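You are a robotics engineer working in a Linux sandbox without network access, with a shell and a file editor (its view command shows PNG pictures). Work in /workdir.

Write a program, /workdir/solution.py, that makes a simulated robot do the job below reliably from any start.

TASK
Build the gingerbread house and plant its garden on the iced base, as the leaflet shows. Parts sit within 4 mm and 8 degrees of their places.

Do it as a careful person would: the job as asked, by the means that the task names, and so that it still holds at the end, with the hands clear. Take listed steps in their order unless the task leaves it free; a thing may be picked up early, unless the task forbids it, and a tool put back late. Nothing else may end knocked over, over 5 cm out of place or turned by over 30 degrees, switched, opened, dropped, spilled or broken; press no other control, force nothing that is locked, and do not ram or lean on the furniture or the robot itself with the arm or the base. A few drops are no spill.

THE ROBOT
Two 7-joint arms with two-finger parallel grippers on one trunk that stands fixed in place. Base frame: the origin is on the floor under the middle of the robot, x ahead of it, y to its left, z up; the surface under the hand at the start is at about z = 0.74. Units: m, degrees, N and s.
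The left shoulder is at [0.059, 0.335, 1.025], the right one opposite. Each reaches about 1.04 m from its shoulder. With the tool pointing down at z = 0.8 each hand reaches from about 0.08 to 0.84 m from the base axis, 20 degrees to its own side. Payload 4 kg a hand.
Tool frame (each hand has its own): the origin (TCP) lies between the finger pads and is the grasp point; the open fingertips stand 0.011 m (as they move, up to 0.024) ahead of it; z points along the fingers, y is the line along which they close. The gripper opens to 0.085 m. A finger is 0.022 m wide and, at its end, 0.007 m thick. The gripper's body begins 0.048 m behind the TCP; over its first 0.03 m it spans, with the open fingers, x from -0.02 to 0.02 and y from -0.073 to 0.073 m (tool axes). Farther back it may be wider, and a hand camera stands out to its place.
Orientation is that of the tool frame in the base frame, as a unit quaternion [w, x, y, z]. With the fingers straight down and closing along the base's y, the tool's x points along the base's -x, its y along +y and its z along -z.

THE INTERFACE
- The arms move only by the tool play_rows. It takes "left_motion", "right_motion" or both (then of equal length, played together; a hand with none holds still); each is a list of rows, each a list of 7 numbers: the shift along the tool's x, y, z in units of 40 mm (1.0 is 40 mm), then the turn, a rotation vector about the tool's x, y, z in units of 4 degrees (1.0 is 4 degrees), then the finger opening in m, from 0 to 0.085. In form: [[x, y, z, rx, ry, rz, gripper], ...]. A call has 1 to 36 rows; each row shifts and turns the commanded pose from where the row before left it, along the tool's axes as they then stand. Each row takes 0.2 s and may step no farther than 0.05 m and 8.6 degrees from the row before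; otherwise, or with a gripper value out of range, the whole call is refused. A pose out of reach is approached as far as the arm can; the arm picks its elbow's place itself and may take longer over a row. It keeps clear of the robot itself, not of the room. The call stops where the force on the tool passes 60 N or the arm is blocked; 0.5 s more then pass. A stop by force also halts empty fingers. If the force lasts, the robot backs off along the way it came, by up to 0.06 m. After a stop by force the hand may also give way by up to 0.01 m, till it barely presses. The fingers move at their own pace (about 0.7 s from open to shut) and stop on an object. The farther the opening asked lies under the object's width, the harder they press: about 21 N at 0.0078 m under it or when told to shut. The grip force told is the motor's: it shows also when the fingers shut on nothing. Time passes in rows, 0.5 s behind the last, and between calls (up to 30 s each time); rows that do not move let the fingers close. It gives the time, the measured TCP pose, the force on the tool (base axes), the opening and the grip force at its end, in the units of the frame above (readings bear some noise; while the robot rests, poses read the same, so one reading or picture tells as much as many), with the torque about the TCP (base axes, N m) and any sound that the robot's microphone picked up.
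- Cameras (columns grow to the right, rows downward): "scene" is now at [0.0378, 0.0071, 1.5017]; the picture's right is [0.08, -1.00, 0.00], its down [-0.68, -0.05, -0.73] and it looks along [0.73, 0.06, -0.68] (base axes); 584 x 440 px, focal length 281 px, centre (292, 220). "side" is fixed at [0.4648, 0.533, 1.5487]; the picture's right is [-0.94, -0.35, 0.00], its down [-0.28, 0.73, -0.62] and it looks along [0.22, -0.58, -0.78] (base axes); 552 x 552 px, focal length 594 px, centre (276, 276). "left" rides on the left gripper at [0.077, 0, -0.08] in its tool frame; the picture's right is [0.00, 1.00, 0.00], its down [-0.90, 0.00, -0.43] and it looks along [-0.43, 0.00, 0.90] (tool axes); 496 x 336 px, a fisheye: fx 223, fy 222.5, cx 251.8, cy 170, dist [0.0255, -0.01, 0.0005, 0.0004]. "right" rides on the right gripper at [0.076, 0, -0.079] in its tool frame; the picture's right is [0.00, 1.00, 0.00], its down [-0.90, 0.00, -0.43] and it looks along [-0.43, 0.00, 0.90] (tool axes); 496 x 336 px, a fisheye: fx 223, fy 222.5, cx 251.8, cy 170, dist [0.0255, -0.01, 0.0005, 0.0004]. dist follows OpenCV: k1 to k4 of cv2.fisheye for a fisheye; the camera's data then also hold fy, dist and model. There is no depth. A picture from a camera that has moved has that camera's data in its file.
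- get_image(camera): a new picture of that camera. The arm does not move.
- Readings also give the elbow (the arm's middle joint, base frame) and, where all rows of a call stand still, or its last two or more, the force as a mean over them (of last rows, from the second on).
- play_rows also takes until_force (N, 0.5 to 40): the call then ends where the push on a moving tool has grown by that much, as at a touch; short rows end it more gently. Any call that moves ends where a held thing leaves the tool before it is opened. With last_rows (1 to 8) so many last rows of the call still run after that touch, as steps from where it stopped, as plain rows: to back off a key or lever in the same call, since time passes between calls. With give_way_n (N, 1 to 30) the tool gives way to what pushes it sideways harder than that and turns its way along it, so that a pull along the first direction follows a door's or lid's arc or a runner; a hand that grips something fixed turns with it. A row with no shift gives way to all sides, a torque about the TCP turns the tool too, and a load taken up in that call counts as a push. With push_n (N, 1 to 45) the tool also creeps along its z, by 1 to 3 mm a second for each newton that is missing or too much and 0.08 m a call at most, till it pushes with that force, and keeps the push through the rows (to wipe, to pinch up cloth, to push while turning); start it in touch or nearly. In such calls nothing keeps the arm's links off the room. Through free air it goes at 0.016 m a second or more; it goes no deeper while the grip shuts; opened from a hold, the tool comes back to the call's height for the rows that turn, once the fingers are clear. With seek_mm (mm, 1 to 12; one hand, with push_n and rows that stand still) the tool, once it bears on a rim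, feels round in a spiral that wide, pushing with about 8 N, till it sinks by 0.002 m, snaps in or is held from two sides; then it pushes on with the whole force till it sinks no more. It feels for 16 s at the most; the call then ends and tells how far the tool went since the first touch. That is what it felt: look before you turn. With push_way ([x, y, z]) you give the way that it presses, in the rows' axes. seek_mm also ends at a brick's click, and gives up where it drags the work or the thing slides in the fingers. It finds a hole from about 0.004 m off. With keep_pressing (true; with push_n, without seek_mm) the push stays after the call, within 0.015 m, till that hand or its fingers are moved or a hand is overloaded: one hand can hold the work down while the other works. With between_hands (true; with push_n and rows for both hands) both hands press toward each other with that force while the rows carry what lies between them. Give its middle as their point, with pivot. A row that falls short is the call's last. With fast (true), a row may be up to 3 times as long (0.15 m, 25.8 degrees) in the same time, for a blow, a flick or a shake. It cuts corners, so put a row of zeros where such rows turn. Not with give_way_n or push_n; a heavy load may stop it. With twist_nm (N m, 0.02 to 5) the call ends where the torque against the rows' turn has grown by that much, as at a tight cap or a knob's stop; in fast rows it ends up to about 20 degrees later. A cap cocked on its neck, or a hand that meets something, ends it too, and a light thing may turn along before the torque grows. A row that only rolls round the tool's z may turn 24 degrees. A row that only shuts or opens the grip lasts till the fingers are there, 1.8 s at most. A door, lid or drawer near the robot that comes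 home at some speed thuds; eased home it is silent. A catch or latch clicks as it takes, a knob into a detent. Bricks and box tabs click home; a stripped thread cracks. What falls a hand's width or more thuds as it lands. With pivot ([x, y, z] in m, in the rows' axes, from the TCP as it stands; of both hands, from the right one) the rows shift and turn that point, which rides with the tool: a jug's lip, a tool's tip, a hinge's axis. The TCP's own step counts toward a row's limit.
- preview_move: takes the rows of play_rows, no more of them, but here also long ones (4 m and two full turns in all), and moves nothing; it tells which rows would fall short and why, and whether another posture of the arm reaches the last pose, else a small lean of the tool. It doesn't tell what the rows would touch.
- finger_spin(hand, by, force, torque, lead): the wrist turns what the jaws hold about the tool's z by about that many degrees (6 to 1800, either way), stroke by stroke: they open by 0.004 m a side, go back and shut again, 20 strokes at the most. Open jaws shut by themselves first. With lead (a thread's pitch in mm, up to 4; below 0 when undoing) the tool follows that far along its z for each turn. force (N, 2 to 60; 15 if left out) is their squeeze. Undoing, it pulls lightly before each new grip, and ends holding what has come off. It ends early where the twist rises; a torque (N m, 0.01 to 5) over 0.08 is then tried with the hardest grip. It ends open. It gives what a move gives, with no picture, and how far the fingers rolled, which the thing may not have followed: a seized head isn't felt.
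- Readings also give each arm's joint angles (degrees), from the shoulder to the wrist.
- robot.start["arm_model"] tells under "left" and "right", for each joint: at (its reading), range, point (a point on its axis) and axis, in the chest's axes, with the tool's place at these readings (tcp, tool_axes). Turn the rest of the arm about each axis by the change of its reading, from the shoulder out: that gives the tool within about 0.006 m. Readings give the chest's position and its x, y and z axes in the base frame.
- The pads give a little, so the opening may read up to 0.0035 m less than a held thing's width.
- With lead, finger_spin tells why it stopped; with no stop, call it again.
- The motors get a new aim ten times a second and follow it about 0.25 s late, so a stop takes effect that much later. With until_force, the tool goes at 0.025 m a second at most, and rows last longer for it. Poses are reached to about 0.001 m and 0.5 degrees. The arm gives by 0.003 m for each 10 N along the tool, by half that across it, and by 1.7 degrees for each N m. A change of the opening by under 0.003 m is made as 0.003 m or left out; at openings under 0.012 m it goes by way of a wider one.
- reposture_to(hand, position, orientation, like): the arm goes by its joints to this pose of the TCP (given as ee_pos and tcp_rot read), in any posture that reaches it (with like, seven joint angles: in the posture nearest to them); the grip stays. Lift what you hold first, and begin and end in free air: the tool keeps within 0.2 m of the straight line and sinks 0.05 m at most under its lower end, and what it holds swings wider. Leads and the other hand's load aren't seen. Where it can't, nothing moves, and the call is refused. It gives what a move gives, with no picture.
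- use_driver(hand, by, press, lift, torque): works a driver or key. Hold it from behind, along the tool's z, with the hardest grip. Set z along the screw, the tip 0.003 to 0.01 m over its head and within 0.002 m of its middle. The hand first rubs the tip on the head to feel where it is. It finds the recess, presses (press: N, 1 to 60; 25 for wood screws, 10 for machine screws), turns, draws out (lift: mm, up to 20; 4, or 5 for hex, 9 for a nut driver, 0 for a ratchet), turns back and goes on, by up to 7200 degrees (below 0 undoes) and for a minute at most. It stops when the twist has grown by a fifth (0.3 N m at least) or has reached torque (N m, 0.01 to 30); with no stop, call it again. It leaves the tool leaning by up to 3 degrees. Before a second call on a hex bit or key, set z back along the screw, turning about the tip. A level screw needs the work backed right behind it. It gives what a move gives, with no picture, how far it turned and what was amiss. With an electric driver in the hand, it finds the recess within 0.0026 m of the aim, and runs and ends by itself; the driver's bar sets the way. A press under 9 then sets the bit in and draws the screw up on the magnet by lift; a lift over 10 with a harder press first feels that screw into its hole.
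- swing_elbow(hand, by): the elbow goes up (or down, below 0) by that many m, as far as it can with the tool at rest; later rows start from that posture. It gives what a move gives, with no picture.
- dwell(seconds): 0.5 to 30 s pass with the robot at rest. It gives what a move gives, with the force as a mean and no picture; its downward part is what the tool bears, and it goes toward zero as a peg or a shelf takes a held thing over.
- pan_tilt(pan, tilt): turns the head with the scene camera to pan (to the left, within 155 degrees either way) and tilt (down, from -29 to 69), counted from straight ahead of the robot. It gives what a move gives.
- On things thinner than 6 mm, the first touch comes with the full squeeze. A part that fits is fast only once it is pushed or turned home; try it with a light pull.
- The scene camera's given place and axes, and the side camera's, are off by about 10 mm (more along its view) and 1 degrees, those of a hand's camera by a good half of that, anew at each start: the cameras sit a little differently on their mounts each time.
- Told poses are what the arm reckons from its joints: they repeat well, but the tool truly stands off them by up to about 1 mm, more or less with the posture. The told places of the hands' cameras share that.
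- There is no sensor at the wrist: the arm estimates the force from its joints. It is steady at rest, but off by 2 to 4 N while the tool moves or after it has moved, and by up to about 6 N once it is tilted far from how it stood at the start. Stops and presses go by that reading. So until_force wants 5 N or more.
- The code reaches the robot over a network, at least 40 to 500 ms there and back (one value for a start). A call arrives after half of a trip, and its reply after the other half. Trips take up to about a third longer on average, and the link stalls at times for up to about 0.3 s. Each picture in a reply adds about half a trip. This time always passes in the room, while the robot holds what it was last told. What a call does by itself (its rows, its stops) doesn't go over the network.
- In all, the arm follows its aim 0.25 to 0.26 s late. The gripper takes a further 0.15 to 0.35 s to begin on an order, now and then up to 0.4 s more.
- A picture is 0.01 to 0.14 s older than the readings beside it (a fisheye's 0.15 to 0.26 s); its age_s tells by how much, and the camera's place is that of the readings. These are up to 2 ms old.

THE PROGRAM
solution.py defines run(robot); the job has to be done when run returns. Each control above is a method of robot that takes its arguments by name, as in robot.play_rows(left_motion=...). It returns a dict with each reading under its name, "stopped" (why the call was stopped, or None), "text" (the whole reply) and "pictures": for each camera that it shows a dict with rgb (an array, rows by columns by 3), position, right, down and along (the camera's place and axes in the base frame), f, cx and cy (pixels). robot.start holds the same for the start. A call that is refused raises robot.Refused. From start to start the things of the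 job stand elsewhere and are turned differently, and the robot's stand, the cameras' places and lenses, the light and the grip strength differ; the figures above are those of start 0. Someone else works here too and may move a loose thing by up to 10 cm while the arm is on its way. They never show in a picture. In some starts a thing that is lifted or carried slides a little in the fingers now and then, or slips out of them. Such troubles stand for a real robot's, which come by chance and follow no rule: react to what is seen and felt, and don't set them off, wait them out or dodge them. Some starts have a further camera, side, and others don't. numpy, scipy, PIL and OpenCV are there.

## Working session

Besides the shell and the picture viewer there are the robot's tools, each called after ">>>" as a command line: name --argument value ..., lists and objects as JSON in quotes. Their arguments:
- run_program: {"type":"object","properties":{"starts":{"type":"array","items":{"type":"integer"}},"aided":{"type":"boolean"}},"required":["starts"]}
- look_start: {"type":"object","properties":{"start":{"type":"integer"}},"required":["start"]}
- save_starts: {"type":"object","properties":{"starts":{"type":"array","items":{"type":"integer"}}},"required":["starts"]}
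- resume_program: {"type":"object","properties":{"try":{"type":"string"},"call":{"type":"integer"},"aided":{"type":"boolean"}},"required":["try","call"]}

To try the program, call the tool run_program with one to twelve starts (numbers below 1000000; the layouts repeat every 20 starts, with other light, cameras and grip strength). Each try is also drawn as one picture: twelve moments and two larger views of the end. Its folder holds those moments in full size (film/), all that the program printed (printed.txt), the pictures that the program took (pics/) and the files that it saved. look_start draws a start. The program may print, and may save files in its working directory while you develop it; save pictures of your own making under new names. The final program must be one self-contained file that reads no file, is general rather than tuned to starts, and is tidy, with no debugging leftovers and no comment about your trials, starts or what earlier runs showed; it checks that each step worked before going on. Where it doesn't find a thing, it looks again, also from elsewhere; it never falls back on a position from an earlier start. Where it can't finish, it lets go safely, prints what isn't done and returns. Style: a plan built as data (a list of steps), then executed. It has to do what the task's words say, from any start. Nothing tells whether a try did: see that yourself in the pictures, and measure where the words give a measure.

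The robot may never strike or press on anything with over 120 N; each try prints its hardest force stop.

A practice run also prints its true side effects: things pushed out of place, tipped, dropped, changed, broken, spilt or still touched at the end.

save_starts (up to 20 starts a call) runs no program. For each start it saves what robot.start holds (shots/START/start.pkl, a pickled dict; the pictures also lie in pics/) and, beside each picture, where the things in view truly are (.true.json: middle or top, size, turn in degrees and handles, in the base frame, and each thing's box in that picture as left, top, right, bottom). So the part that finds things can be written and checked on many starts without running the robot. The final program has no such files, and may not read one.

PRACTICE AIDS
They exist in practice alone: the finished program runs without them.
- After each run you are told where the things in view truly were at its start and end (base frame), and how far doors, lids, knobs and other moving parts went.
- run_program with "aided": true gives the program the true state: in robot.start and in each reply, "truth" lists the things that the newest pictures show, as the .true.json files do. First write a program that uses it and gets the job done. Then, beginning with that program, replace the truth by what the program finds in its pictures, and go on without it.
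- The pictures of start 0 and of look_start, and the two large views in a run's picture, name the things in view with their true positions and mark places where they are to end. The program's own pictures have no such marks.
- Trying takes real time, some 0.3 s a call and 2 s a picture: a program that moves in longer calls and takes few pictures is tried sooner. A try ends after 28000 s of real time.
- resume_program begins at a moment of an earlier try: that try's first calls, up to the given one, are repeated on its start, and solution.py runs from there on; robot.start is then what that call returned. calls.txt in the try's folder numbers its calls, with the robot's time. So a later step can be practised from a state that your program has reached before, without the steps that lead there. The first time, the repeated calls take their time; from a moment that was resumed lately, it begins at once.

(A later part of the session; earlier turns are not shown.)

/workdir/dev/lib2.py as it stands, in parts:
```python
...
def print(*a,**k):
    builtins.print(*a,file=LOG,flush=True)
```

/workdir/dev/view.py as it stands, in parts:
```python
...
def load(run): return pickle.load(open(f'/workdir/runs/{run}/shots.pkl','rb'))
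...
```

```bash
cd /workdir && cat src/c_view.py
```

```text
# ---------------------------------------------------------------- pictures

# Where each colour fades in and out, in red against green and in blue against green.
COLOURS = dict(brown=[(0.24, 0.38, 0.62, 0.78), (-0.85, -0.65, -0.24, -0.1)],
               red=[(0.3, 0.6, 3, 4), (-0.36, -0.2, 0.2, 0.4)],
               orange=[(-0.3, -0.1, 3, 4), (-4, -3, -0.75, -0.5)],
               green=[(-4, -3, -0.5, -0.28), (-4, -3, -0.35, -0.15)])


class View:
    """One picture and the place that it was taken from."""

    def __init__(self, picture):
        self.rgb = np.ascontiguousarray(picture["rgb"], dtype=np.uint8)
        self.focal = np.array([picture["f"], picture.get("fy", picture["f"])], float)
        self.centre = np.array([picture["cx"], picture["cy"]], float)
        self.fisheye = np.array(picture["dist"], float) if picture.get("model") == "fisheye" else None
        u, _, vt = np.linalg.svd(np.array([picture[k] for k in ("right", "down", "along")], float).T)
        self.told = shift(*picture["position"])
        self.told[:3, :3] = u @ vt
        self.pose = self.told
        self.white = np.zeros(2)
        self.open = np.zeros(self.rgb.shape[:2], np.uint8)  # where the picture shows the room
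        self.open[2:-2, 2:-2] = 1
        if self.fisheye is not None:
            rows, columns = np.indices(self.open.shape)
            self.open[np.hypot(columns - self.centre[0], rows - self.centre[1]) > 0.47 * len(columns[0])] = 0
        self.maps = {}

    def project(self, points):
        x, y, z = np.moveaxis((points - self.pose[:3, 3]) @ self.pose[:3, :3], -1, 0)
        if self.fisheye is None:
            scale = 1 / np.maximum(z, 1e-3)
        else:
            radius = np.maximum(np.hypot(x, y), 1e-9)
            angle = np.minimum(np.arctan2(radius, z), 1.5)
            scale = angle * np.polyval([*self.fisheye[::-1], 1], angle ** 2) / radius
        return np.stack([x * scale, y * scale], -1) * self.focal + self.centre

    @staticmethod
    def sample(image, pixels):
        """The image's values at pixels given as an array of rows x columns x 2."""
        return cv2.remap(image, pixels.astype(np.float32), None, cv2.INTER_LINEAR)

    def hide(self, bodies):
        """Leaves out what these convex bodies (the hand's own fingers) cover."""
        for corners in bodies:
            hull = cv2.convexHull(self.project(corners).round().astype(np.int32))
            cv2.fillConvexPoly(self.open, hull, 0)

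    def chroma(self):
        """Red and blue against green, as logarithms, so that shade hardly changes them."""
        logs = np.log(cv2.GaussianBlur(self.rgb.astype(np.float32), (0, 0), 0.6) + 4)
        return logs[..., [0, 2]] - logs[..., 1:2] - self.white.astype(np.float32)

    def colour(self, name):
        """How much each pixel looks like this colour, from 0 to 1."""
        if name not in self.maps:
            ramps = [np.interp(channel, limits, [0, 1, 1, 0])
                     for channel, limits in zip(np.moveaxis(self.chroma(), -1, 0), COLOURS[name])]
            self.maps[name] = np.minimum(*ramps).astype(np.float32)
        return self.maps[name]


def level_grid(frame, half_x, half_y, step):
    """Points on the frame's x-y plane, as rows (y) x columns (x) x 3."""
    x, y = np.meshgrid(np.arange(-half_x, half_x + step / 2, step), np.arange(-half_y, half_y + step / 2, step))
    return carry(frame, np.stack([x, y, np.zeros_like(x)], -1))


# ---------------------------------------------------------------- the iced base

def spot_base(view):
    """The middle of the white slab on the green board, roughly, or None."""
    step = 4 * MM
    view.white = np.median(view.chroma(), axis=(0, 1))
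    grid = level_grid(shift(0.65, 0, TABLE + 0.024), 0.45, 0.7, step)
    pixels = view.project(grid)
    red, blue = np.moveaxis(view.sample(view.chroma(), pixels), -1, 0)
    light = view.sample(view.rgb, pixels).min(-1)
    green = (red < -0.12) & (blue < -0.03) & (light > 15)
    _, labels, stats, _ = cv2.connectedComponentsWithStats(
        cv2.morphologyEx(green.astype(np.uint8), cv2.MORPH_OPEN, np.ones((3, 3))))
    patches = 1 + np.flatnonzero(stats[1:, cv2.CC_STAT_AREA] * step ** 2 > 0.003)
    if not len(patches):
        return None
    board = np.zeros(green.shape, np.uint8)
    cv2.fillConvexPoly(board, cv2.convexHull(cv2.findNonZero(np.isin(labels, patches).astype(np.uint8))), 1)
    pale = (board > 0) & ~green & (np.hypot(red, blue) < 0.22) & (light > 40)
    pale = cv2.morphologyEx(pale.astype(np.uint8), cv2.MORPH_OPEN, np.ones((3, 3)))
    for outline in sorted(cv2.findContours(pale, cv2.RETR_EXTERNAL, cv2.CHAIN_APPROX_SIMPLE)[0],
                          key=cv2.contourArea, reverse=True):
        (column, row), sides, _ = cv2.minAreaRect(outline)
        if np.all(np.abs(np.sort(sides) * step - BASE_SIZE) < 0.045):
            return grid[round(row), round(column)]
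    return None


def find_holes(view, base, margin):
    """The middles of the dark, hole-sized spots on white, as points in the base's top plane."""
    grid = level_grid(base, *(BASE_SIZE / 2 + margin), 0.4 * MM)
    pixels = view.project(grid)
    light = cv2.GaussianBlur(view.sample(view.rgb[..., 2].astype(np.float32), pixels), (0, 0), 1)
    depth = 1 - light / (cv2.morphologyEx(light, cv2.MORPH_CLOSE, np.ones((33, 33))) + 1)
    deepest = cv2.dilate(depth, np.ones((33, 33)))
    _, labels, stats, _ = cv2.connectedComponentsWithStats(
        ((depth > 0.45 * deepest) & (deepest > 0.15)).astype(np.uint8))
    shown = view.sample(view.open, pixels)
    spots = []
    for label, (left, top, wide, high, area) in enumerate(stats):
        if label and 8 < min(wide, high) > 0.7 * max(wide, high) < 18 and area > 0.66 * wide * high:
            box = np.s_[max(top - 6, 0):top + high + 6, max(left - 6, 0):left + wide + 6]
            if shown[box].all():
                spots.append(grid[box][labels[box] == label].mean(0))
    return np.reshape(spots, (-1, 3))


def match_holes(spots):
    """The base's pose that puts most of its holes on the spots, and how many that is."""
    best, most = None, 0
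    for i, j in itertools.permutations(range(len(spots)), 2):
        seen = spots[j] - spots[i]
        for a, b in itertools.combinations(HOLES, 2):
            scale = np.linalg.norm(seen) / np.linalg.norm(b - a)
            if abs(scale - 1) < 0.12 and np.linalg.norm(b - a) > 0.1:
                yaw = turn(z=math.degrees(math.atan2(seen[1], seen[0]) - math.atan2(*(b - a)[1::-1])))
                pose = shift(*(spots[i] - scale * yaw[:3, :3] @ a)) @ yaw
                gaps = np.linalg.norm(carry(pose, scale * HOLES)[:, None] - spots, axis=2).min(1)
                score = np.maximum(0, 1 - (gaps / 0.01) ** 2).sum()
                if score > most:
                    best, most = pose, score
    return best, most


def adjust(sightings, mount, base):
    """The camera mount and base pose that explain the sightings (view, hole, pixel) best."""
    def unpack(v):
        return mount @ twist(v[:6]), base @ twist([*v[6:9], 0, 0, v[9]])

    def misses(v):
        new_mount, new_base = unpack(v)
        for view, _, _ in sightings:
            view.pose = view.told @ new_mount
        return np.concatenate([(view.project(carry(new_base, holes)) - pixels).ravel() / 0.3
                               for view, holes, pixels in sightings]
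                              + [untwist(new_mount) / [6, 6, 10, 0.7, 0.7, 0.7], v[8:9] / 10])

    result = least_squares(misses, np.zeros(10), loss="soft_l1")
    return *unpack(result.x), 0.3 * np.median(np.abs(result.fun))


# ---------------------------------------------------------------- finding and measuring parts

def search(views, kind, level, count=6):
    """Likely poses of a part that stands on this level frame, the best first."""
    step = 2.5 * MM
    grid = level_grid(level, 0.24, 0.46, step)
    patch = level_grid(np.eye(4), 0.08, 0.08, step)
    layers = []
    for height in np.array(kind.slices) * MM:
        pixels = [view.project(grid + height * UP) for view in views]
        shown = [view.sample(view.open, p) * (np.linalg.norm(grid - view.pose[:3, 3], axis=2) < 0.36)
                 for view, p in zip(views, pixels)]
        for colour in {piece.colour for piece in kind.shape}:
            gap = np.min([piece.gap(patch + height * UP) for piece in kind.shape if piece.colour == colour], 0)
            votes = sum(view.sample(view.colour(colour), p) * s for view, p, s in zip(views, pixels, shown))
            layers.append((colour, gap < 0, (gap > 4 * MM) & (gap < 11 * MM), votes / (sum(shown) + 0.3)))
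    yaws = [0] if kind.round else range(0, 180, 9)
    scores = np.zeros((len(yaws), *grid.shape[:2]), np.float32)
    for colour, inside, outside, votes in layers:
        sizes = np.sum([(i.sum(), o.sum()) for c, i, o, _ in layers if c == colour], 0)
        kernel = np.float32(inside / sizes[0] - outside / sizes[1])
        for score, yaw in zip(scores, yaws):
            spin = cv2.getRotationMatrix2D(((len(kernel) - 1) / 2,) * 2, -yaw, 1)
            score += cv2.filter2D(np.float32(votes), -1, cv2.warpAffine(kernel, spin, kernel.shape))
    best = scores.max(0) / len({layer[0] for layer in layers})
    peaks = np.argwhere((best == cv2.dilate(best, np.ones((11, 11)))) & (best > 0.15))
    return [shift(*grid[i, j]) @ turn(z=heading(level) + yaws[scores[:, i, j].argmax()])
            for i, j in sorted(peaks, key=lambda peak: -best[tuple(peak)])[:count]]


def outline(view, kind, pose, others):
    """For each piece: its colour, and the points and outward ways of its outline that can be seen."""
    eye = between(pose, view.pose)[:3, 3]
    bodies = [(piece, piece.faces) for piece in [*kind.shape, *kind.cover]]
    bodies += [(piece, piece.faces @ between(place, pose)) for other, place in others for piece in other.shape]
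    for piece in kind.shape:
        rays = piece.corners - eye
        axes = np.linalg.svd(rays.mean(0, keepdims=True))[2]
        flat = rays @ axes[1:].T / np.abs(rays @ axes[:1].T) * view.focal[0]
        loop = cv2.convexHull(np.float32(flat), returnPoints=False).ravel()
        loop = np.r_[loop, loop[0]]
        run = np.r_[0, np.cumsum(np.linalg.norm(np.diff(flat[loop], axis=0), axis=1))]
        at = np.interp(np.arange(1, run[-1], 2.5), run, np.arange(len(run)))
        a, b = rays[loop[at.astype(int)]], rays[loop[at.astype(int) + 1]]
        points = a + (b - a) * (at % 1)[:, None]
        ways = np.cross(a, b)
        ways /= -np.sign(ways @ rays.mean(0))[:, None] * np.linalg.norm(ways, axis=1, keepdims=True)
        seen = np.ones(len(points), bool)
        for body, faces in bodies:
            if body is not piece or faces is not piece.faces:
                slope = (points + 0.4 * MM * ways) @ faces[:, :3].T
                cross = -(faces[:, :3] @ eye + faces[:, 3]) / np.where(slope == 0, 1e-12, slope)
                enter, leave = np.where(slope < 0, cross, 0).max(1), np.where(slope >= 0, cross, 9).min(1)
                seen &= (enter > leave) | ((enter > 0.985) & (body.colour != piece.colour))
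        if seen.any():
            yield piece.colour, points[seen] + eye, ways[seen]


def find_edges(view, kind, pose, others, span):
    """Outline points, their outward ways in the picture, and the pixels where the colour ends."""
    for colour, points, ways in outline(view, kind, pose, others):
        pixels = view.project(carry(pose, points))
        ways = view.project(carry(pose, points + MM * ways)) - pixels
        scale = np.linalg.norm(ways, axis=1, keepdims=True)
        ways /= scale
        reach = math.ceil(2 * max(2.5, span * np.median(scale)))
        offsets = np.arange(-reach - 3, reach + 4) / 2
        line = pixels[:, None] + offsets[:, None] * ways[:, None]
        profile, shown = view.sample(view.colour(colour), line), view.sample(view.open, line)
        fall = cv2.filter2D(profile, -1, np.float32([[1, 1, 1, 0, -1, -1, -1]]) / 3)[:, 2:-2]
        fall *= cv2.erode(shown, np.ones((1, 7)))[:, 2:-2]
        offsets = offsets[2:-2]
        best = 1 + (fall * np.exp(-2 * (offsets / reach) ** 2))[:, 1:-1].argmax(1)
        before, peak, after = (fall[np.arange(len(best)), best + k] for k in (-1, 0, 1))
        offset = offsets[best] + np.clip((after - before) / (4 * np.maximum(2 * peak - before - after, 1e-3)), -1, 1)
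        usable = shown[:, reach - 1:reach + 8].all(1)
        if usable.any():
            yield (points[usable], ways[usable], (pixels + offset[:, None] * ways)[usable], peak[usable] > 0.3)


@dataclass
class Fit:
    pose: np.ndarray
    share: float = 0.0  # of the outline in view, how much lies on an edge of the right colour
    points: int = 0

    @property
    def good(self):
        return self.share > 0.5 and self.points >= 15


def fit(views, kind, guess, slack, others=(), spans=(6, 4, 2.5, 1.5, 1.5)):
    """Moves the part's outline onto the edges in the pictures.

    slack says how far off the guess may be (mm and degrees, in the part's axes), spans how far
    an edge is looked for in each round (mm), and others are the parts that stand nearby.
    """
    slack = np.r_[slack, 0.5]
    v = np.zeros(7)  # the last number is how far blur draws the edges in, in pixels
    for span in spans:
        edges = [(view, *edge) for view in views for edge in find_edges(view, kind, guess @ twist(v), others, span)]
        if not edges:
            return Fit(guess)
        found = np.concatenate([edge[-1] for edge in edges])

        def misses(v):
            pose = guess @ twist(v)
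            return np.concatenate([((view.project(carry(pose, points)) - pixels) * ways).sum(1)
                                   for view, points, ways, pixels, _ in edges]) - 0.4 - v[6]

        miss = misses(v)
        slopes = np.transpose([(misses(v + 0.1 * unit) - miss) / 0.1 for unit in np.eye(7)])
        step = np.zeros(7)
        for softness in (span, 0.7 * span, 0.5 * span):
            weights = found / (1 + ((miss + slopes @ step) / softness) ** 2)
            step = -np.linalg.solve(slopes.T * weights @ slopes + np.diag(slack ** -2.0),
                                    slopes.T @ (weights * miss) + v / slack ** 2)
        v += step
    return Fit(guess @ twist(v), np.mean(found & (np.abs(misses(v)) < 1.2)), len(found))
```

```bash
cd /workdir && cat src/d_arm.py; cat dev/col.py; cat dev/lib2.py
```

```text
# ---------------------------------------------------------------- one arm

def finger_bodies(width):
    """Convex bodies, in the tool's frame, that enclose the fingers at this opening."""
    gap, tip = width / MM / 2, 24 - 13 * (width / 0.085) ** 2.3
    sections = [[(gap - 0.5, tip), (gap + 8, tip), (gap + 8, tip - 40), (gap - 0.5, tip - 40)],
                [(gap + 4, tip - 18), (gap + 14, tip - 22), (gap + 24, tip - 44), (gap, tip - 44)],
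                [(gap + 3, tip - 42), (gap + 26, tip - 42), (70, -66), (70, -75), (14, -75), (14, -56)]]
    bodies = [[(x, side * y, z) for y, z in section for x in (-half, half)]
              for section, half in zip(sections, (11, 12, 19)) for side in (-1, 1)]
    palm = [(x, y, z) for x in (-25, 25) for y in (-40, 40) for z in (-52, -75)]
    return [np.array(corners) * MM for corners in [*bodies, palm]]


class Arm:
    WRIST = 0.31    # from the TCP back to the wrist
    REACH = 0.72    # from the shoulder to the wrist, with a little to spare
    WIDE = 0.085

    def __init__(self, robot, name):
        self.robot, self.name = robot, name
        self.side = 1 if name == "left" else -1
        self.shoulder = np.array([0.059, 0.335 * self.side, 1.025])
        self.mount = np.eye(4)  # how the hand camera sits off its told place
        self.white = np.zeros(2)  # the hand camera's colour cast
        self.read(robot.start)
        self.aim = self.tool
        self.opening = min(self.width, self.WIDE)

    def read(self, reply):
        w, x, y, z = reply[f"{self.name}_tcp_rot"]
        self.tool = shift(*reply[f"{self.name}_ee_pos"])
        self.tool[:3, :3] = Rotation.from_quat([x, y, z, w]).as_matrix()
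        self.width = reply[f"{self.name}_grip_width"]
        self.squeeze = reply[f"{self.name}_grip_force"]
        self.stopped = reply["stopped"]

    def play(self, rows, **options):
        self.read(self.robot.play_rows(**{f"{self.name}_motion": rows}, **options))

    def attitude(self, pose):
        """The hand's lean from straight down, and its heading within the wrist's range of roll."""
        axis = np.cross(pose[:3, 2], UP)
        size = np.linalg.norm(axis)
        lean = axis * math.degrees(math.atan2(size, -pose[2, 2])) / max(size, 1e-9)
        yaw = heading(turn(*-lean) @ pose @ DOWN)
        return np.r_[lean[:2], self.side * ((self.side * yaw + 30) % 360 - 30)]

    def line(self, start, end, step):
        """Poses from start to end, rolling the way round that the wrist allows."""
        first = self.attitude(start)
        change, way = self.attitude(end) - first, end[:3, 3] - start[:3, 3]
        count = max(1, math.ceil(max(np.linalg.norm(way) / step, np.linalg.norm(change) / 7.5)))
        poses = []
        for t in np.arange(1, count + 1) / count:
            lean_x, lean_y, yaw = first + t * change
            poses.append(shift(*(start[:3, 3] + t * way)) @ turn(lean_x, lean_y) @ turn(z=yaw) @ DOWN)
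        return poses

    def move(self, *stations, step=0.04, **options):
        """Goes straight through the stations; tells whether the last one was reached."""
        poses = [self.aim]
        for station in stations:
            poses += self.line(poses[-1], station, step)
        for first in range(0, len(poses) - 1, 36):
            leg = poses[first:first + 37]
            self.play([[*map(float, untwist(between(a, b)) / [40, 40, 40, 4, 4, 4]), self.opening]
                       for a, b in zip(leg, leg[1:])], **options)
            miss = untwist(between(leg[-1], self.tool))
            if self.stopped or np.linalg.norm(miss[:3]) > 4 or np.linalg.norm(miss[3:]) > 2:
                self.aim = self.tool
                return False
        self.aim = poses[-1]
        return True

    def settle(self, pose):
        """Takes out what is left of the sideways error after a move."""
        for _ in range(3):
            miss = (self.tool - pose)[:3, 3]
            if np.hypot(*miss[:2]) < 0.4 * MM:
                break
            self.aim = shift(*(0.7 * miss)) @ self.aim
            self.move(pose)

    def travel(self, pose, height):
        """Goes up to the height, across, and down to the pose."""
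        def above(station):
            lifted = raised(station, max(0.0, height - station[2, 3]))
            out = lifted[:3, 3] - self.WRIST * lifted[:3, 2] - self.shoulder
            span = math.sqrt(max(self.REACH ** 2 - out[2] ** 2, 0.1))
            return shift(*(out[:2] * min(0.0, span / np.hypot(*out[:2]) - 1))) @ lifted

        if not self.move(above(self.aim), above(pose), pose):
            if self.stopped or not self.move(pose):
                raise Trouble(f"the {self.name} arm did not get to {pose[:3, 3].round(3)}")

    def lean_into_reach(self, pose, pivot, axis=None):
        """Leans the pose about a level axis through the pivot, no more than the reach asks."""
        if axis is None:
            axis = np.cross(UP, pivot - self.shoulder)
        for degrees in sorted(np.arange(-30, 30.5, 0.5), key=abs):
            leant = swung(pose, pivot, degrees * axis / np.linalg.norm(axis))
            if np.linalg.norm(leant[:3, 3] - self.WRIST * leant[:3, 2] - self.shoulder) < self.REACH:
                return leant
        raise Trouble(f"{pivot.round(3)} is out of the {self.name} arm's reach")

    def fingers(self, opening):
        self.opening = float(opening)
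        self.play([[0, 0, 0, 0, 0, 0, self.opening]])

    def park(self):
        self.travel(shift(0.48, 0.36 * self.side, 1.0) @ DOWN, 0.95)

    def viewpoint(self, target, distance, yaw=0.0, lean=(0.0, 0.0)):
        """A pose from which the hand camera sees the target clear of the fingers."""
        pose = (shift(*target) @ turn(lean[0] * self.side, lean[1]) @ turn(z=yaw * self.side) @ DOWN
                @ shift(0.17 * distance - 0.077, 0, 0.08 - distance))
        return self.lean_into_reach(pose, target)

import pickle
SHOTS=[]
class Rec:
    def __init__(s,r): s.r=r; s.start=r.start; s.Refused=r.Refused; s.last=r.start
    def play_rows(s,**k):
        s.last=s.r.play_rows(**k); h='left' if 'left_motion' in k else 'right'
        print('   ',h,len(k[h+'_motion']),np.round(s.last[h+'_ee_pos'],3),s.last[h+'_joint angles'],np.round(s.last[h+'_elbow'],2),s.last['stopped'],[l for l in s.last['text'].split('\n') if 'short' in l or 'reach' in l])
        return s.last
def run(robot):
    R=Rec(robot); A={h:Arm(R,h) for h in('left','right')}
    def shot(a,tag,name=None):
        r=robot.get_image(camera=name or a.name); p=dict(r['pictures'][name or a.name]); p.update(tag=tag,cam=name or a.name,tool=a.tool,truth=r.get('truth'),w=a.width); SHOTS.append(p)
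    B=shift(0.653,-0.01,0.764); c=B[:3,3]
    KIND={'wall':(45,0,0,6,28),'gable':(68,12,0,6,28),'roof':(31,0,0,17.5,35),'stick':(0,25,23.5,12,26),'tree':(26.5,0,0,22,36),'lolly':(36,-15,12,20,36),'toad':(30,0,0,20.5,36)}
    ENTRY={'wall':16,'gable':58,'roof':20,'stick':20,'tree':23,'lolly':23,'toad':23}
    def m(x,y,z,yaw=0): return shift(x*MM,y*MM,z*MM)@turn(z=yaw)
    def roof(s): return m(0,0,88.5)@turn(x=-35*s)@m(0,33.5*s,0,90*s)
    P=[('wall','left',m(723,235,748,90),m(0,40,0)),('wall','right',m(723,-255,748,-90),m(0,-40,0)),
       ('gable','right',m(793,-255,748,-90),m(40,0,0,-90)),('gable','left',m(793,235,748,90),m(-40,0,0,90)),
       ('roof','left',m(648,235,748),roof(1)),('roof','right',m(648,-255,748),roof(-1)),
       ('stick','right',m(799,-10,764,-90),m(0,0,95.5,180)),
       ('tree','left',m(568,251,764,-90),m(60,96.5,0,-90)),('tree','right',m(568,-250,764,90),m(60,-97,0,90)),('tree','right',m(568,155,764,90),m(0,-97,0,90)),
       ('lolly','right',m(568,-310,764,-90),m(-78,-30,0)),('lolly','left',m(568,203,764,90),m(-78,30,0)),
       ('toad','left',m(568,299,764,-90),m(-20,96.5,0,-90)),('toad','right',m(568,-190,764,90),m(-70,-90,0,90))]
    try:
        for a in A.values(): a.park()
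        shot(A['left'],'scene','scene')
        for a in A.values():
            for d,yaw,lean in ((.26,0,(0,0)),(.2,0,(0,-25)),(.2,30,(25,0)),(.18,90,(0,0)),(.2,90,(-25,0)),(.2,180,(0,-25)),(.19,180,(0,0)),(.2,230,(20,0)),(.18,270,(0,0)),(.2,270,(-25,0))):
                a.move(a.viewpoint(c,d,yaw,lean)); shot(a,'cal')
            for x,y in ((-.04,.14),(.09,.14),(.09,.32),(-.04,.32)):
                a.travel(a.viewpoint(c+[x,y*a.side,0],.26),.93); shot(a,'survey')
            a.park()
        prev=None
        for k,h,T,Q in P:
            a=A[h]; z,lean,back,w,op=KIND[k]
            if prev is not None and prev is not a: prev.park()
            prev=a
            G=shift(z=z*MM)@DOWN@turn(y=lean)@shift(z=-back*MM)
            for again in range(3):
                g=a.lean_into_reach(T@G,T[:3,3],T[:3,0]); a.opening=0.06
                side=g[:3,1]*(-1 if g[:3,1]@(T[:3,3]-a.shoulder)>0 else 1)
                l1=shift(*(0.06*side))@raised(g,0.07); l1[2,3]=max(l1[2,3],0.89*(k=='stick')); a.travel(a.lean_into_reach(l1,T[:3,3]),0.92); shot(a,k+' look1')
                a.travel(a.lean_into_reach(raised(g,0.055),T[:3,3]),0.89*(k=='stick')); shot(a,k+' look2')
                a.fingers(op*MM)
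                a.move(g,step=0.01); a.settle(g); shot(a,k+' around')
                if k!='roof': break
                x=min([x for x in SHOTS[-1]['truth'] if 'roof' in x['name']],key=lambda x:np.linalg.norm(np.array(x['centre'])-T[:3,3]))
                if np.linalg.norm(np.array(x['centre'][:2])-T[:2,3])<0.002: break
                T=shift(*x['centre'][:2],0.748)@turn(z=x['yaw'])
            if w<7:
                for i in range(14):
                    a.fingers((10,12.4,16.4,10.4,11.2,13.3,9.2)[i%7]*MM); a.fingers(0.0053)
                    if a.squeeze>2: break
            else: a.fingers((w-2.4)*MM)
            a.move(shift(*(0.03*(g@np.linalg.inv(G))[:3,2]))@g,step=0.006); shot(a,k+' lifted')
            e=B@Q@G
            a.travel(raised(e,ENTRY[k]*MM),0.94); a.settle(raised(e,ENTRY[k]*MM)); shot(a,k+' over')
            a.move(raised(e,-MM),step=0.0015,until_force=6); shot(a,k+' in')
            print(k,h,bool(a.stopped),untwist(between(e,a.tool))[:3].round(1),a.width,a.squeeze)
            a.fingers((w+14)*MM); out=(B@Q)[:3,2]*0.055
            a.move(shift(*out)@a.aim,step=0.015); a.opening=0.06; a.move(a.aim); shot(a,k+' left')
            side=e[:3,1]*(-1 if e[:3,1]@(c-a.shoulder)>0 else 1)
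            a.move(raised(a.aim,0.03),shift(*(0.06*side))@raised(a.aim,0.03)); shot(a,k+' left2')
        prev.park()
        for a in A.values():
            a.opening=0.085
            for yaw,lean in ((0,(0,-20)),(0,(-25,0)),(270,(-20,0))):
                a.travel(a.viewpoint(c+[0,0,0.04],.24,yaw,lean),0.95); shot(a,'final')
            a.park()
    finally:
        for s in SHOTS: s['png']=cv2.imencode('.png',s.pop('rgb'))[1]
        pickle.dump(SHOTS,open('shots.pkl','wb'))
import builtins
LOG=open('log.txt','w')
def print(*a,**k):
    builtins.print(*a,file=LOG,flush=True)
```

```bash
cd /workdir && cat dev/t0.py dev/t1.py dev/t5.py dev/t6.py dev/ld.py dev/t2.py; cat dev/view.py
```

```text
import sys,pickle,glob,time
sys.path.insert(0,'/workdir/dev')
for f in sorted(glob.glob('/workdir/src/[a-d]*.py')): exec(compile(open(f).read(),f,'exec'))
from ld import load
from view import grid,save,up
RUNS=['018_start%d'%s for s in (5,7,9,12,14,15)]
NAME=dict(wall='wall',gable='gable',roof='roof',stick='stick',tree='tree',lolly='lollipop',toad='toadstool')
def m_(x,y,z,yaw=0): return shift(x*MM,y*MM,z*MM)@turn(z=yaw)
def roof_(s): return m_(0,0,88.5)@turn(x=-35*s)@m_(0,33.5*s,0,90*s)
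B0=shift(.653,-.01,.764)
PL=[('wall','left',m_(723,235,748,90),m_(0,40,0)),('wall','right',m_(723,-255,748,-90),m_(0,-40,0)),
       ('gable','right',m_(793,-255,748,-90),m_(40,0,0,-90)),('gable','left',m_(793,235,748,90),m_(-40,0,0,90)),
       ('roof','left',m_(648,235,748),roof_(1)),('roof','right',m_(648,-255,748),roof_(-1)),
       ('stick','right',m_(799,-10,764,-90),m_(0,0,95,180)),
       ('tree','left',m_(568,251,764,-90),m_(60,96.5,0,-90)),('tree','right',m_(568,-250,764,90),m_(60,-97,0,90)),('tree','right',m_(568,155,764,90),m_(0,-97,0,90)),
       ('lollipop','right',m_(568,-310,764),m_(-78,-30,0)),('lollipop','left',m_(568,203,764),m_(-78,30,0)),
       ('toadstool','left',m_(568,299,764,-90),m_(-20,96.5,0,-90)),('toadstool','right',m_(568,-190,764,90),m_(-70,-90,0,90))]
def steps(S):
    """per part: dict tag->shot"""
    out=[];cur={}
    for s in S:
        t=s['tag'].split()
        if len(t)==2:
            cur[t[1]]=s
            if t[1]=='left2': out.append(cur);cur={}
    return out
KINDS={k.name:k for k in (WALL,GABLE,ROOF,STICK,TREE,LOLLIPOP,TOADSTOOL)}
CAL=pickle.load(open('/workdir/dev/cal2.pkl','rb'))
def vw(run,s):
    v=View(s); h=s['cam']; v.pose=v.told@CAL[run,h][0]; v.white=CAL[run,h,'w']
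    v.hide([carry(s['tool'],c) for c in finger_bodies(s['w'])]); return v
def draw(v,kind,pose,others=(),k=3,half=None):
    im=up((255*(v.rgb/255*(0.55+0.45*v.open[...,None]))**0.75).astype(np.uint8),k); allp=[v.project(pose[:3,3])[None]]
    for pts,ways,px,ok in find_edges(v,kind,pose,others,1.5):
        m=v.project(carry(pose,pts)); allp.append(m)
        for a,b,o in zip(m,px,ok):
            good=o and np.linalg.norm(a-b)<1.6
            cv2.circle(im,tuple(((a+.5)*k).astype(int).tolist()),1,(0,255,255) if good else (255,0,255),-1)
    P=np.concatenate(allp); c=(P.min(0)+P.max(0))/2*k; hx,hy=half or (150,200)
    return cv2.getRectSubPix(im,(2*hx,2*hy),tuple(c.tolist()))
from t0 import *
for i in range(20):
    s=pickle.load(open(f'/workdir/shots/{i}/start.pkl','rb')); p=spot_base(View(s['pictures']['scene'])); print(None if p is None else ((p-[.653,-.01,.764])*1000).round()[:2],end=' ')
print()
CAL={};RES={}
for run in RUNS:
    S=load(run); c=spot_base(View(S[0])); print(run,((c-[.653,-.01,.764])*1000).round())
    for h in('left','right'):
        t=time.time()
        I=[i for i,s in enumerate(S) if s['tag'] in('cal','survey') and s['cam']==h]
        V=[View(S[i]) for i in I]
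        sp=find_holes(V[0],shift(*c),0.06); base,n=match_holes(sp); mount=np.eye(4); cnt=[]
        sights=[]
        for v in V:
            v.pose=v.told@mount
            sp=find_holes(v,base,0.01); d=np.linalg.norm(carry(base,HOLES)[:,None]-np.r_[sp,[[9,9,9]]],axis=2); ok=d.min(1)<0.022
            sights.append((v,HOLES[ok],v.project(sp[d.argmin(1)[ok]]))); cnt.append(int(ok.sum()))
            mount,base,e=adjust(sights,mount,base)
        print(' ',h,cnt[10:],untwist(mount).round(2),untwist(shift(-.653,.01,-.764)@base).round(2)[[0,1,2,5]],round(e,2))
        R=[v.project(carry(base,H))-p for v,H,p in sights]
        print('     mean',' '.join('%.1f,%.1f'%tuple(r.mean(0)) for r in R if len(r)),' sd',np.sqrt(np.mean(np.concatenate([r-r.mean(0) for r in R if len(r)])**2)).round(2))
        CAL[run,h]=mount,base; RES[run,h]=[(S[i]['tool'],v.told,v.focal,v.centre,v.fisheye,H,p) for i,(v,H,p) in zip(I,sights)]
pickle.dump(CAL,open('/workdir/dev/cal.pkl','wb'));pickle.dump(RES,open('/workdir/dev/res.pkl','wb'))
from t0 import *
for run in RUNS:
    S=load(run); V=[vw(run,s) for s in S if s['tag']=='survey']; b=CAL[run,'left'][1]; t=time.time(); print(run)
    for k,K in KINDS.items():
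        level=shift(*b[:3,3])@shift(z=K.rest*MM); out=[]
        for P in search(V,K,level):
            near=sorted(V,key=lambda v:np.linalg.norm(v.pose[:2,3]-P[:2,3]))[:4]
            f=fit(near,K,P,[6,6,1.5,1,1,8*(not K.round)+.1])
            d=[(np.linalg.norm((f.pose-T)[:2,3])*1000,np.linalg.norm((P-T)[:2,3])*1000) for kk,h,T,Q in PL if kk==k]
            out.append(('%.2f/%d'%(f.share,f.points))+(' e%.1f<%.0f'%min(d) if min(d)[0]<12 else ' X(%.2f,%.2f)'%tuple(f.pose[:2,3])))
        print('  ',k,' | '.join(out))
    print('   t',round(time.time()-t,1))
from t0 import *
import collections
R=collections.defaultdict(list)
CZ=dict(wall=25,gable=44.25,roof=11.5,stick=0,tree=16,lollipop=16,toadstool=7)
TN=dict(lollipop='lolli',toadstool='toad')
def terr(k,s,P,off):
    c=carry(P,np.array([0,0,CZ[k]*MM]))-off
    x=min([x for x in s['truth'] if TN.get(k,k) in x['name']],key=lambda x:np.linalg.norm(x['centre']-c))
    return P[:3,:3].T@(c-x['centre'])*1000
GR=dict(wall=(45,0,0),gable=(68,12,0),roof=(31,0,0),stick=(0,25,23.5),tree=(26.5,0,0),lollipop=(36,-15,12),toadstool=(30,0,0))
rng=np.random.default_rng(0)
for run in RUNS:
    S=load(run); st=steps(S); done=[]
    for (k,h,T,Q),d in zip(PL,st):
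        K=KINDS[k]; b=CAL[run,h][1]; off=b[:3,3]-B0[:3,3]; T=shift(*off)@T; V={t:vw(run,s) for t,s in d.items()}
        def rec(stage,f,e): R[k,stage].append((*e,f.share,f.points))
        if not(k=='roof' and run in RUNS[:3]):
            g=T@twist(rng.normal(0,1,6)*[1.5,1.5,0,0,0,1.5*(not K.round)]); sl=[5,5,.5,.3,.3,5*(not K.round)+.01]
            for stage,vs in(('1 look12',('look1','look2')),('2 +around',('look1','look2','around')),('3 around',('around',))):
                f=fit([V[t] for t in vs],K,g,sl); rec(stage,f,untwist(between(T,f.pose)))
        if k=='stick' and run[-1] in '59' and run[-2]=='t': continue
        z,lean,back=GR[k]; G=shift(z=z*MM)@DOWN@turn(y=lean)@shift(z=-back*MM); H=d['over']['tool']@np.linalg.inv(G)
        others=[(KINDS[kk],b@q) for kk,q in done]
        f=fit([V['over']],K,H,[2,.4,2,.5,2,.5] if k!='roof' else [2,.4,2,.5,2,2],others,spans=(4,2.5,1.5,1.5)); e=untwist(between(H,f.pose)); e[:3]=terr(k,d['over'],f.pose,off); rec('4 over',f,e)
        f=fit([V['left'],V['left2']],K,b@Q,[3,3,3,2,2,3*(not K.round)+.01],others,spans=(4,2.5,1.5,1.5)); e=untwist(between(b@Q,f.pose)); e[:3]=terr(k,d['left'],f.pose,off); rec('5 left',f,e)
        done.append((k,Q))
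    F=[vw(run,s) for s in S if s['tag']=='final']; b=CAL[run,'left'][1]; off=b[:3,3]-B0[:3,3]
    for i,(k,Q) in enumerate(done):
        K=KINDS[k]; f=fit(F,K,b@Q,[3,3,3,2,2,3*(not K.round)+.01],[(KINDS[kk],b@q) for j,(kk,q) in enumerate(done) if j!=i],spans=(4,2.5,1.5,1.5))
        e=untwist(between(b@Q,f.pose)); e[:3]=terr(k,S[-1],f.pose,off); R[k,'6 final'].append((*e,f.share,f.points))
np.set_printoptions(precision=1,suppress=True,linewidth=200,floatmode='fixed')
for k in sorted(R):
    a=np.array(R[k]); print('%-10s%-10s'%k,'mean',a[:,:6].mean(0),'max',np.abs(a[:,:6]).max(0),'share %.2f-%.2f n %d-%d'%(a[:,6].min(),a[:,6].max(),a[:,7].min(),a[:,7].max()))
import pickle,cv2,numpy as np
def load(run):
    S=pickle.load(open(f'/workdir/runs/{run}/shots.pkl','rb'))
    for s in S:
        if 'png' in s: s['rgb']=cv2.imdecode(s.pop('png'),1)
        if isinstance(s.get('truth'),dict): s['truth']=s['truth']['things']
    return S
from t0 import *
CAL=pickle.load(open('cal.pkl','rb'))
col=dict(brown=(150,80,30),red=(255,0,0),orange=(255,160,0),green=(0,120,0),white=(200,200,255),board=(120,255,160),wood=(230,210,120),base=(120,120,120),pink=(255,120,220))
ims=[]
for run in RUNS:
    S=load(run); st=steps(S)
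    for h in('left','right'):
        mount,base=CAL[run,h]; P={k:[] for k in col}
        def vw(s):
            v=View(s); v.pose=v.told@mount; return v
        w=[]
        for s in S:
            if s['tag']=='cal' and s['cam']==h:
                v=vw(s); px=v.project(level_grid(base,.085,.11,.005)); c=v.sample(v.chroma(),px); l=v.sample(v.rgb,px); ok=(l.max(-1)<250)&(l.min(-1)>70)&(v.sample(v.open,px)>0); w.append(c[ok])
        white=np.median(np.concatenate(w),0)
        for (k,hh,T,Q),d in zip(PL,st):
            if hh!=h: continue
            for tag in('look1','look2'):
                v=vw(d[tag]); v.white=white; C=v.chroma()
                def add(name,pts,er=3):
                    m=np.zeros(C.shape[:2],np.uint8); cv2.fillConvexPoly(m,cv2.convexHull(v.project(pts).round().astype(np.int32)),1); m=cv2.erode(m,np.ones((er,er)))*v.open
                    c=C[m>0]; P[name].append(c[::max(1,len(c)//150)])
                if k!='roof' or run in RUNS[3:]:
                  for p in SHAPES[k]: add(p.colour,carry(T,p.corners),5)
                s_=1 if h=='left' else -1
                add('board',np.array([[x,-.01+y*s_,.748] for x in(.6,.78) for y in(.135,.16)]))
                if k in('tree','lollipop','toadstool'): add('wood',np.array([[x,T[1,3]+y,.764] for x in(.560,.576) for y in(.018,.03)]));add('wood',np.array([[x,T[1,3]+y,.74] for x in(.50,.52) for y in(-.03,.03)]))
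                if k=='gable': add('wood',np.array([[x,-.01+y*s_,.74] for x in(.835,.86) for y in(.1,.17)]))
        im=np.zeros((330,372,3),np.uint8)
        for g in np.arange(-1,1.6,.5): cv2.line(im,(int((g+1)*150),0),(int((g+1)*150),330),(60,60,60)); cv2.line(im,(0,int((0.4-g+1)*150)-150),(372,int((0.4-g+1)*150)-150),(60,60,60))
        for g in (-1.5,): cv2.line(im,(0,int((0.4-g)*150)),(372,int((0.4-g)*150)),(60,60,60))
        for k,c in col.items():
            if P[k]:
                for r,b in np.concatenate(P[k]):
                    x,y=int((r+1)*150),int((0.4-b)*150)
                    if 0<=x<372 and 0<=y<330: im[y,x]=c
        cv2.putText(im,f"{run[4:]} {h} {white.round(2)}",(3,12),0,.45,(255,255,255)); ims.append(im)
        CAL[run,h,'w']=white
pickle.dump(CAL,open('cal2.pkl','wb'))
save('a.png',grid(ims,4))
import pickle, numpy as np, cv2
def project(pic, P):
    P=np.atleast_2d(P)-pic['position']
    X=P@pic['right'];Y=P@pic['down'];Z=P@pic['along']
    if pic.get('model')=='fisheye':
        r=np.hypot(X,Y); th=np.arctan2(r,Z); k=pic['dist']; t2=th*th
        td=th*(1+t2*(k[0]+t2*(k[1]+t2*(k[2]+t2*k[3])))); s=td/np.maximum(r,1e-12)
        return np.c_[pic['cx']+pic['f']*X*s, pic['cy']+pic['fy']*Y*s]
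    return np.c_[pic['cx']+pic['f']*X/Z, pic['cy']+pic['f']*Y/Z]
def rays(pic, uv):
    uv=np.atleast_2d(np.array(uv,float))
    x=(uv[:,0]-pic['cx'])/pic['f']; y=(uv[:,1]-pic['cy'])/pic.get('fy',pic['f'])
    if pic.get('model')=='fisheye':
        td=np.hypot(x,y); th=td.copy(); k=pic['dist']
        for _ in range(8):
            t2=th*th; th=td/(1+t2*(k[0]+t2*(k[1]+t2*(k[2]+t2*k[3]))))
        s=np.sin(th)/np.maximum(td,1e-12); v=np.c_[x*s,y*s,np.cos(th)]
    else:
        v=np.c_[x,y,np.ones_like(x)]; v/=np.linalg.norm(v,axis=1)[:,None]
    return v@np.array([pic['right'],pic['down'],pic['along']])
def rectify(pic, o, u, v, w, h, res):
    """o: top-left point; u: picture right, v: picture down"""
    a,b=np.meshgrid(np.arange(int(w/res))*res,np.arange(int(h/res))*res)
    P=np.array(o)+a[...,None]*np.array(u)+b[...,None]*np.array(v)
    uv=project(pic,P.reshape(-1,3)).reshape(a.shape+(2,)).astype(np.float32)
    return cv2.remap(pic['rgb'],uv[...,0],uv[...,1],cv2.INTER_CUBIC)
def save(name,im): cv2.imwrite('/workdir/v/'+name,im[:,:,::-1] if im.ndim==3 else im)
def up(im,k): return cv2.resize(im,None,fx=k,fy=k,interpolation=cv2.INTER_CUBIC)
def load(run): return pickle.load(open(f'/workdir/runs/{run}/shots.pkl','rb'))
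def grid(ims,n):
    H=max(i.shape[0] for i in ims);W=max(i.shape[1] for i in ims)
    ims=[np.pad(i,((0,H-i.shape[0]),(0,W-i.shape[1]),(0,0))) for i in ims]
    while len(ims)%n: ims.append(np.zeros_like(ims[0]))
    return np.vstack([np.hstack(ims[i:i+n]) for i in range(0,len(ims),n)])
def tri(obs):
    A=np.zeros((3,3));b=np.zeros(3)
    for pic,uv in obs:
        d=rays(pic,uv)[0];M=np.eye(3)-np.outer(d,d);A+=M;b+=M@pic['position']
    return np.linalg.solve(A,b)
def onz(pic,uv,z):
    d=rays(pic,uv); return pic['position']+d*((z-pic['position'][2])/d[:,2])[:,None]
```

View /workdir/start0/pics/000_side.png

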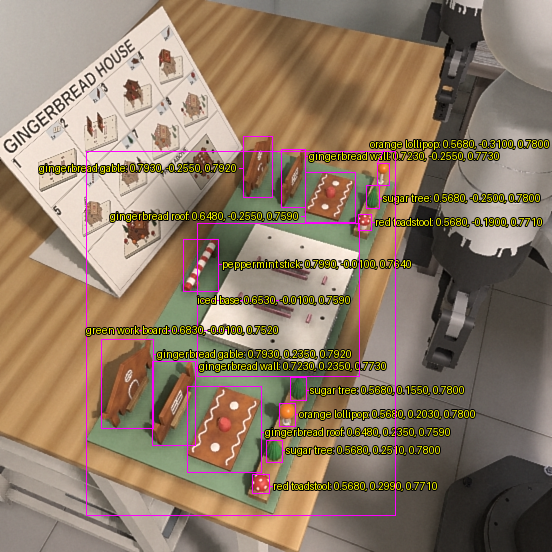

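View /workdir/start0/pics/000_scene.png

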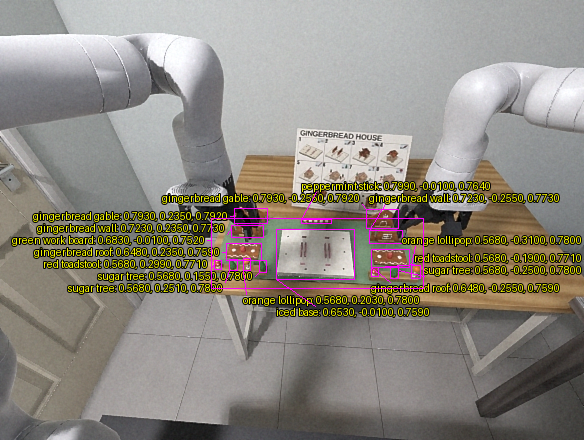

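```bash
cd /workdir/dev && time python t1.py 2>&1 | grep -v '^     mean' | cut -c1-220
```

```text
[ 27. -14.] [19. 14.] [ 3. -2.] [3. 6.] [ 11. -14.] [-21.  -2.] [-9. 14.] [19. -6.] [-1.  6.] [-1.  2.] [ -1. -26.] [-5.  6.] [19. 30.] [7. 2.] [-1. -2.] [-25.  -2.] [ 7. -2.] [19. -2.] [  3. -10.] [19.  6.] 
018_start5 [-21.  -2.   0.]
  left [7, 4, 2, 4] [ 1.9  -5.42  7.81  0.29  0.78  0.52] [-0.74  0.36 -1.94  0.12] 0.29
  right [7, 4, 2, 6] [ 5.32 -2.64 10.42 -0.22  0.49  0.48] [-0.18 -0.08 -0.6  -0.12] 0.28
018_start7 [19. -6.  0.]
  left [7, 4, 2, 6] [-1.79 -1.93 -2.88  0.16  0.04 -1.04] [ 0.46  0.61 -0.77  0.34] 0.28
  right [7, 4, 2, 7] [ 5.52  1.3  -4.15 -1.01  0.41  0.72] [-0.02 -0.21 -1.2  -0.16] 0.31
018_start9 [-1.  2.  0.]
  left [7, 4, 2, 6] [ 1.8  -2.82  7.18  0.21  0.29  0.1 ] [ 0.53  0.85 -1.23  0.2 ] 0.33
  right [7, 4, 2, 7] [-5.46 -0.78 -6.13 -0.06  0.3  -0.25] [-0.    1.66 -0.99  0.07] 0.25
018_start12 [19. 30.  0.]
  left [7, 4, 2, 6] [-1.640e+00  2.200e-01 -1.298e+01 -1.000e-02  7.400e-01  3.000e-02] [-0.21 -0.46 -0.51  0.09] 0.21
  right [7, 4, 2, 5] [-2.76  3.07  7.72 -0.18 -0.4   0.05] [-0.16 -0.93 -2.19 -0.25] 0.35
018_start14 [-5. -2.  0.]
  left [7, 4, 2, 6] [ -3.13   0.35 -11.94   0.25  -0.44  -0.39] [-0.45 -0.03 -0.6   0.11] 0.18
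  right [7, 4, 2, 7] [ 1.82 -3.4  -3.81  0.21 -0.42  0.06] [ 0.83  0.14 -0.13 -0.08] 0.19
018_start15 [-25.  -2.   0.]
  left [7, 4, 2, 4] [ 4.97  2.35 -7.97  0.28 -0.52 -0.02] [ 0.78 -0.39  0.98  0.11] 0.27
  right [7, 4, 2, 5] [-0.99 -4.83 -6.53  0.75  0.13 -0.21] [-0.58  0.03 -1.15 -0.31] 0.32
real	0m14.723s
user	0m14.611s
sys	0m0.712s
```

```bash
cd /workdir && head -c 2500 truth_all.txt; echo; python - <<'E'
import json,glob,pickle,numpy as np
for i in range(20):
    s=pickle.load(open(f'shots/{i}/start.pkl','rb'))
    f=glob.glob(f'shots/{i}/**/*scene.true.json',recursive=True)[0]
    t=json.load(open(f)); t=t['things'] if isinstance(t,dict) else t
    b=[x for x in t if 'iced' in x['name']]
    print(i,list(s['pictures']),b[0]['centre'] if b else None,b[0].get('yaw') if b else None,np.round(s['left_ee_pos'],2),np.round(s['right_ee_pos'],2),s['head pan, tilt'])
E
ls v | head -50
```

```text
START 0 ['scene', 'right', 'left', 'side'] [0.4211, 0.1846, 1.0748] [0.4876, -0.2392, 1.0254] [4.4, 42.8]
    gingerbread gable [0.793, -0.255, 0.792] [0.133, 0.006, 0.088] -90.0 0 [0.748, 0.836] 
    gingerbread gable [0.793, 0.235, 0.792] [0.133, 0.006, 0.088] -90.0 0 [0.748, 0.836] 
    gingerbread roof [0.648, -0.255, 0.759] [0.065, 0.11, 0.023] 0.0 0 [0.748, 0.771] 
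    gingerbread roof [0.648, 0.235, 0.759] [0.065, 0.11, 0.023] 0.0 0 [0.748, 0.771] 
    gingerbread wall [0.723, -0.255, 0.773] [0.11, 0.006, 0.05] -90.0 0 [0.748, 0.798] 
    gingerbread wall [0.723, 0.235, 0.773] [0.11, 0.006, 0.05] -90.0 0 [0.748, 0.798] 
    green work board [0.683, -0.01, 0.752] [0.66, 0.28, 0.024] -90.0 0 [0.74, 0.764] 
    iced base [0.653, -0.01, 0.759] [0.244, 0.194, 0.022] -90.0 0 [0.748, 0.77] 
    orange lollipop [0.568, -0.31, 0.78] [0.02, 0.02, 0.059] -90.0 0 [0.751, 0.81] 
    orange lollipop [0.568, 0.203, 0.78] [0.02, 0.02, 0.059] -90.0 0 [0.751, 0.81] 
    peppermint stick [0.799, -0.01, 0.764] [0.012, 0.11, 0.012] 0.0 9 [0.757, 0.771] 
    red toadstool [0.568, -0.19, 0.771] [0.022, 0.022, 0.04] -90.0 0 [0.751, 0.791] 
    red toadstool [0.568, 0.299, 0.771] [0.022, 0.022, 0.04] -90.0 0 [0.751, 0.791] 
    sugar tree [0.568, -0.25, 0.78] [0.022, 0.022, 0.059] -90.0 0 [0.751, 0.81] 
    sugar tree [0.568, 0.155, 0.78] [0.022, 0.022, 0.059] -90.0 0 [0.751, 0.81] 
    sugar tree [0.568, 0.251, 0.78] [0.022, 0.022, 0.059] -90.0 0 [0.751, 0.81] 
START 1 ['scene', 'right', 'left', 'side'] [0.4263, 0.1722, 1.0772] [0.4805, -0.2532, 0.9928] [6.0, 38.7]
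    gingerbread gable [0.793, -0.255, 0.792] [0.133, 0.006, 0.088] -90.0 0 [0.748, 0.836] 
    gingerbread gable [0.793, 0.235, 0.792] [0.133, 0.006, 0.088] -90.0 0 [0.748, 0.836] 
    gingerbread roof [0.648, -0.255, 0.759] [0.065, 0.11, 0.023] 0.0 0 [0.748, 0.771] 
    gingerbread roof [0.648, 0.235, 0.759] [0.065, 0.11, 0.023] 0.0 0 [0.748, 0.771] 
    gingerbread wall [0.723, -0.255, 0.773] [0.11, 0.006, 0.05] -90.0 0 [0.748, 0.798] 
    gingerbread wall [0.723, 0.235, 0.773] [0.11, 0.006, 0.05] -90.0 0 [0.748, 0.798] 
    green work board [0.683, -0.01, 0.752] [0.66, 0.28, 0.024] -90.0 0 [0.74, 0.764] 
    iced base [0.653, -0.01, 0.759] [0.244, 0.194, 0.022] -90.0 0 [0.748, 0.77] 
    orange lollipop [0.568, -0.31, 0.78] [0.02, 0.02, 0.059] -90.0 0 [0.751, 0.81] 
    orange lollipop [0.568, 0.203, 0.78] [0.02, 0.02, 0.059] -90.0 0 [0.751, 0.81] 
    peppermint stick [0.799, -0.01, 0.764] [0.012, 0.11, 0.01
0 ['scene', 'right', 'left', 'side'] [0.653, -0.01, 0.759] -90.0 [0.42 0.18 1.07] [ 0.49 -0.24  1.03] [4.4, 42.8]
1 ['scene', 'right', 'left', 'side'] [0.653, -0.01, 0.759] -90.0 [0.43 0.17 1.08] [ 0.48 -0.25  0.99] [6.0, 38.7]
2 ['scene', 'right', 'left', 'side'] [0.653, -0.01, 0.759] -90.0 [0.52 0.17 1.02] [ 0.52 -0.17  1.04] [-5.3, 48.6]
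3 ['scene', 'right', 'left', 'side'] [0.653, -0.01, 0.759] -90.0 [0.49 0.24 1.07] [ 0.49 -0.24  1.05] [2.5, 53.3]
4 ['scene', 'right', 'left', 'side'] [0.653, -0.01, 0.759] -90.0 [0.44 0.15 1.06] [ 0.51 -0.18  1.04] [-2.9, 47.1]
5 ['scene', 'right', 'left', 'side'] [0.653, -0.01, 0.759] -90.0 [0.48 0.25 1.05] [ 0.43 -0.16  1.09] [-2.0, 47.3]
6 ['scene', 'right', 'left', 'side'] [0.653, -0.01, 0.759] -90.0 [0.44 0.14 1.07] [ 0.43 -0.16  1.09] [-4.5, 48.3]
7 ['scene', 'right', 'left', 'side'] [0.653, -0.01, 0.759] -90.0 [0.52 0.17 0.99] [ 0.49 -0.23  1.03] [2.6, 53.0]
8 ['scene', 'right', 'left', 'side'] [0.653, -0.01, 0.759] -90.0 [0.49 0.24 1.  ] [ 0.51 -0.2   1.06] [-2.4, 41.5]
9 ['scene', 'right', 'left', 'side'] [0.653, -0.01, 0.759] -90.0 [0.41 0.2  1.09] [ 0.51 -0.2   1.  ] [5.2, 49.7]
10 ['scene', 'right', 'left', 'side'] [0.653, -0.01, 0.759] -90.0 [0.43 0.17 1.07] [ 0.52 -0.17  1.03] [-8.8, 51.9]
11 ['scene', 'right', 'left', 'side'] [0.653, -0.01, 0.759] -90.0 [0.44 0.14 1.08] [ 0.5  -0.21  1.01] [-0.3, 48.3]
12 ['scene', 'right', 'left', 'side'] [0.653, -0.01, 0.759] -90.0 [0.43 0.16 1.06] [ 0.52 -0.16  1.02] [-3.3, 47.8]
13 ['scene', 'right', 'left', 'side'] [0.653, -0.01, 0.759] -90.0 [0.51 0.19 1.01] [ 0.48 -0.26  1.06] [1.0, 47.3]
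14 ['scene', 'right', 'left', 'side'] [0.653, -0.01, 0.759] -90.0 [0.5  0.21 1.06] [ 0.52 -0.16  1.03] [-11.3, 56.5]
15 ['scene', 'right', 'left', 'side'] [0.653, -0.01, 0.759] -90.0 [0.51 0.19 1.04] [ 0.44 -0.15  1.06] [-1.8, 48.2]
16 ['scene', 'right', 'left', 'side'] [0.653, -0.01, 0.759] -90.0 [0.5  0.21 0.99] [ 0.43 -0.16  1.07] [4.0, 37.9]
17 ['scene', 'right', 'left', 'side'] [0.653, -0.01, 0.759] -90.0 [0.42 0.19 1.09] [ 0.5  -0.22  1.04] [5.3, 54.6]
18 ['scene', 'right', 'left', 'side'] [0.653, -0.01, 0.759] -90.0 [0.48 0.26 1.08] [ 0.51 -0.18  1.01] [-2.6, 48.5]
19 ['scene', 'right', 'left', 'side'] [0.653, -0.01, 0.759] -90.0 [0.49 0.24 1.04] [ 0.41 -0.21  1.08] [0.4, 35.7]
a.png
b.png
```

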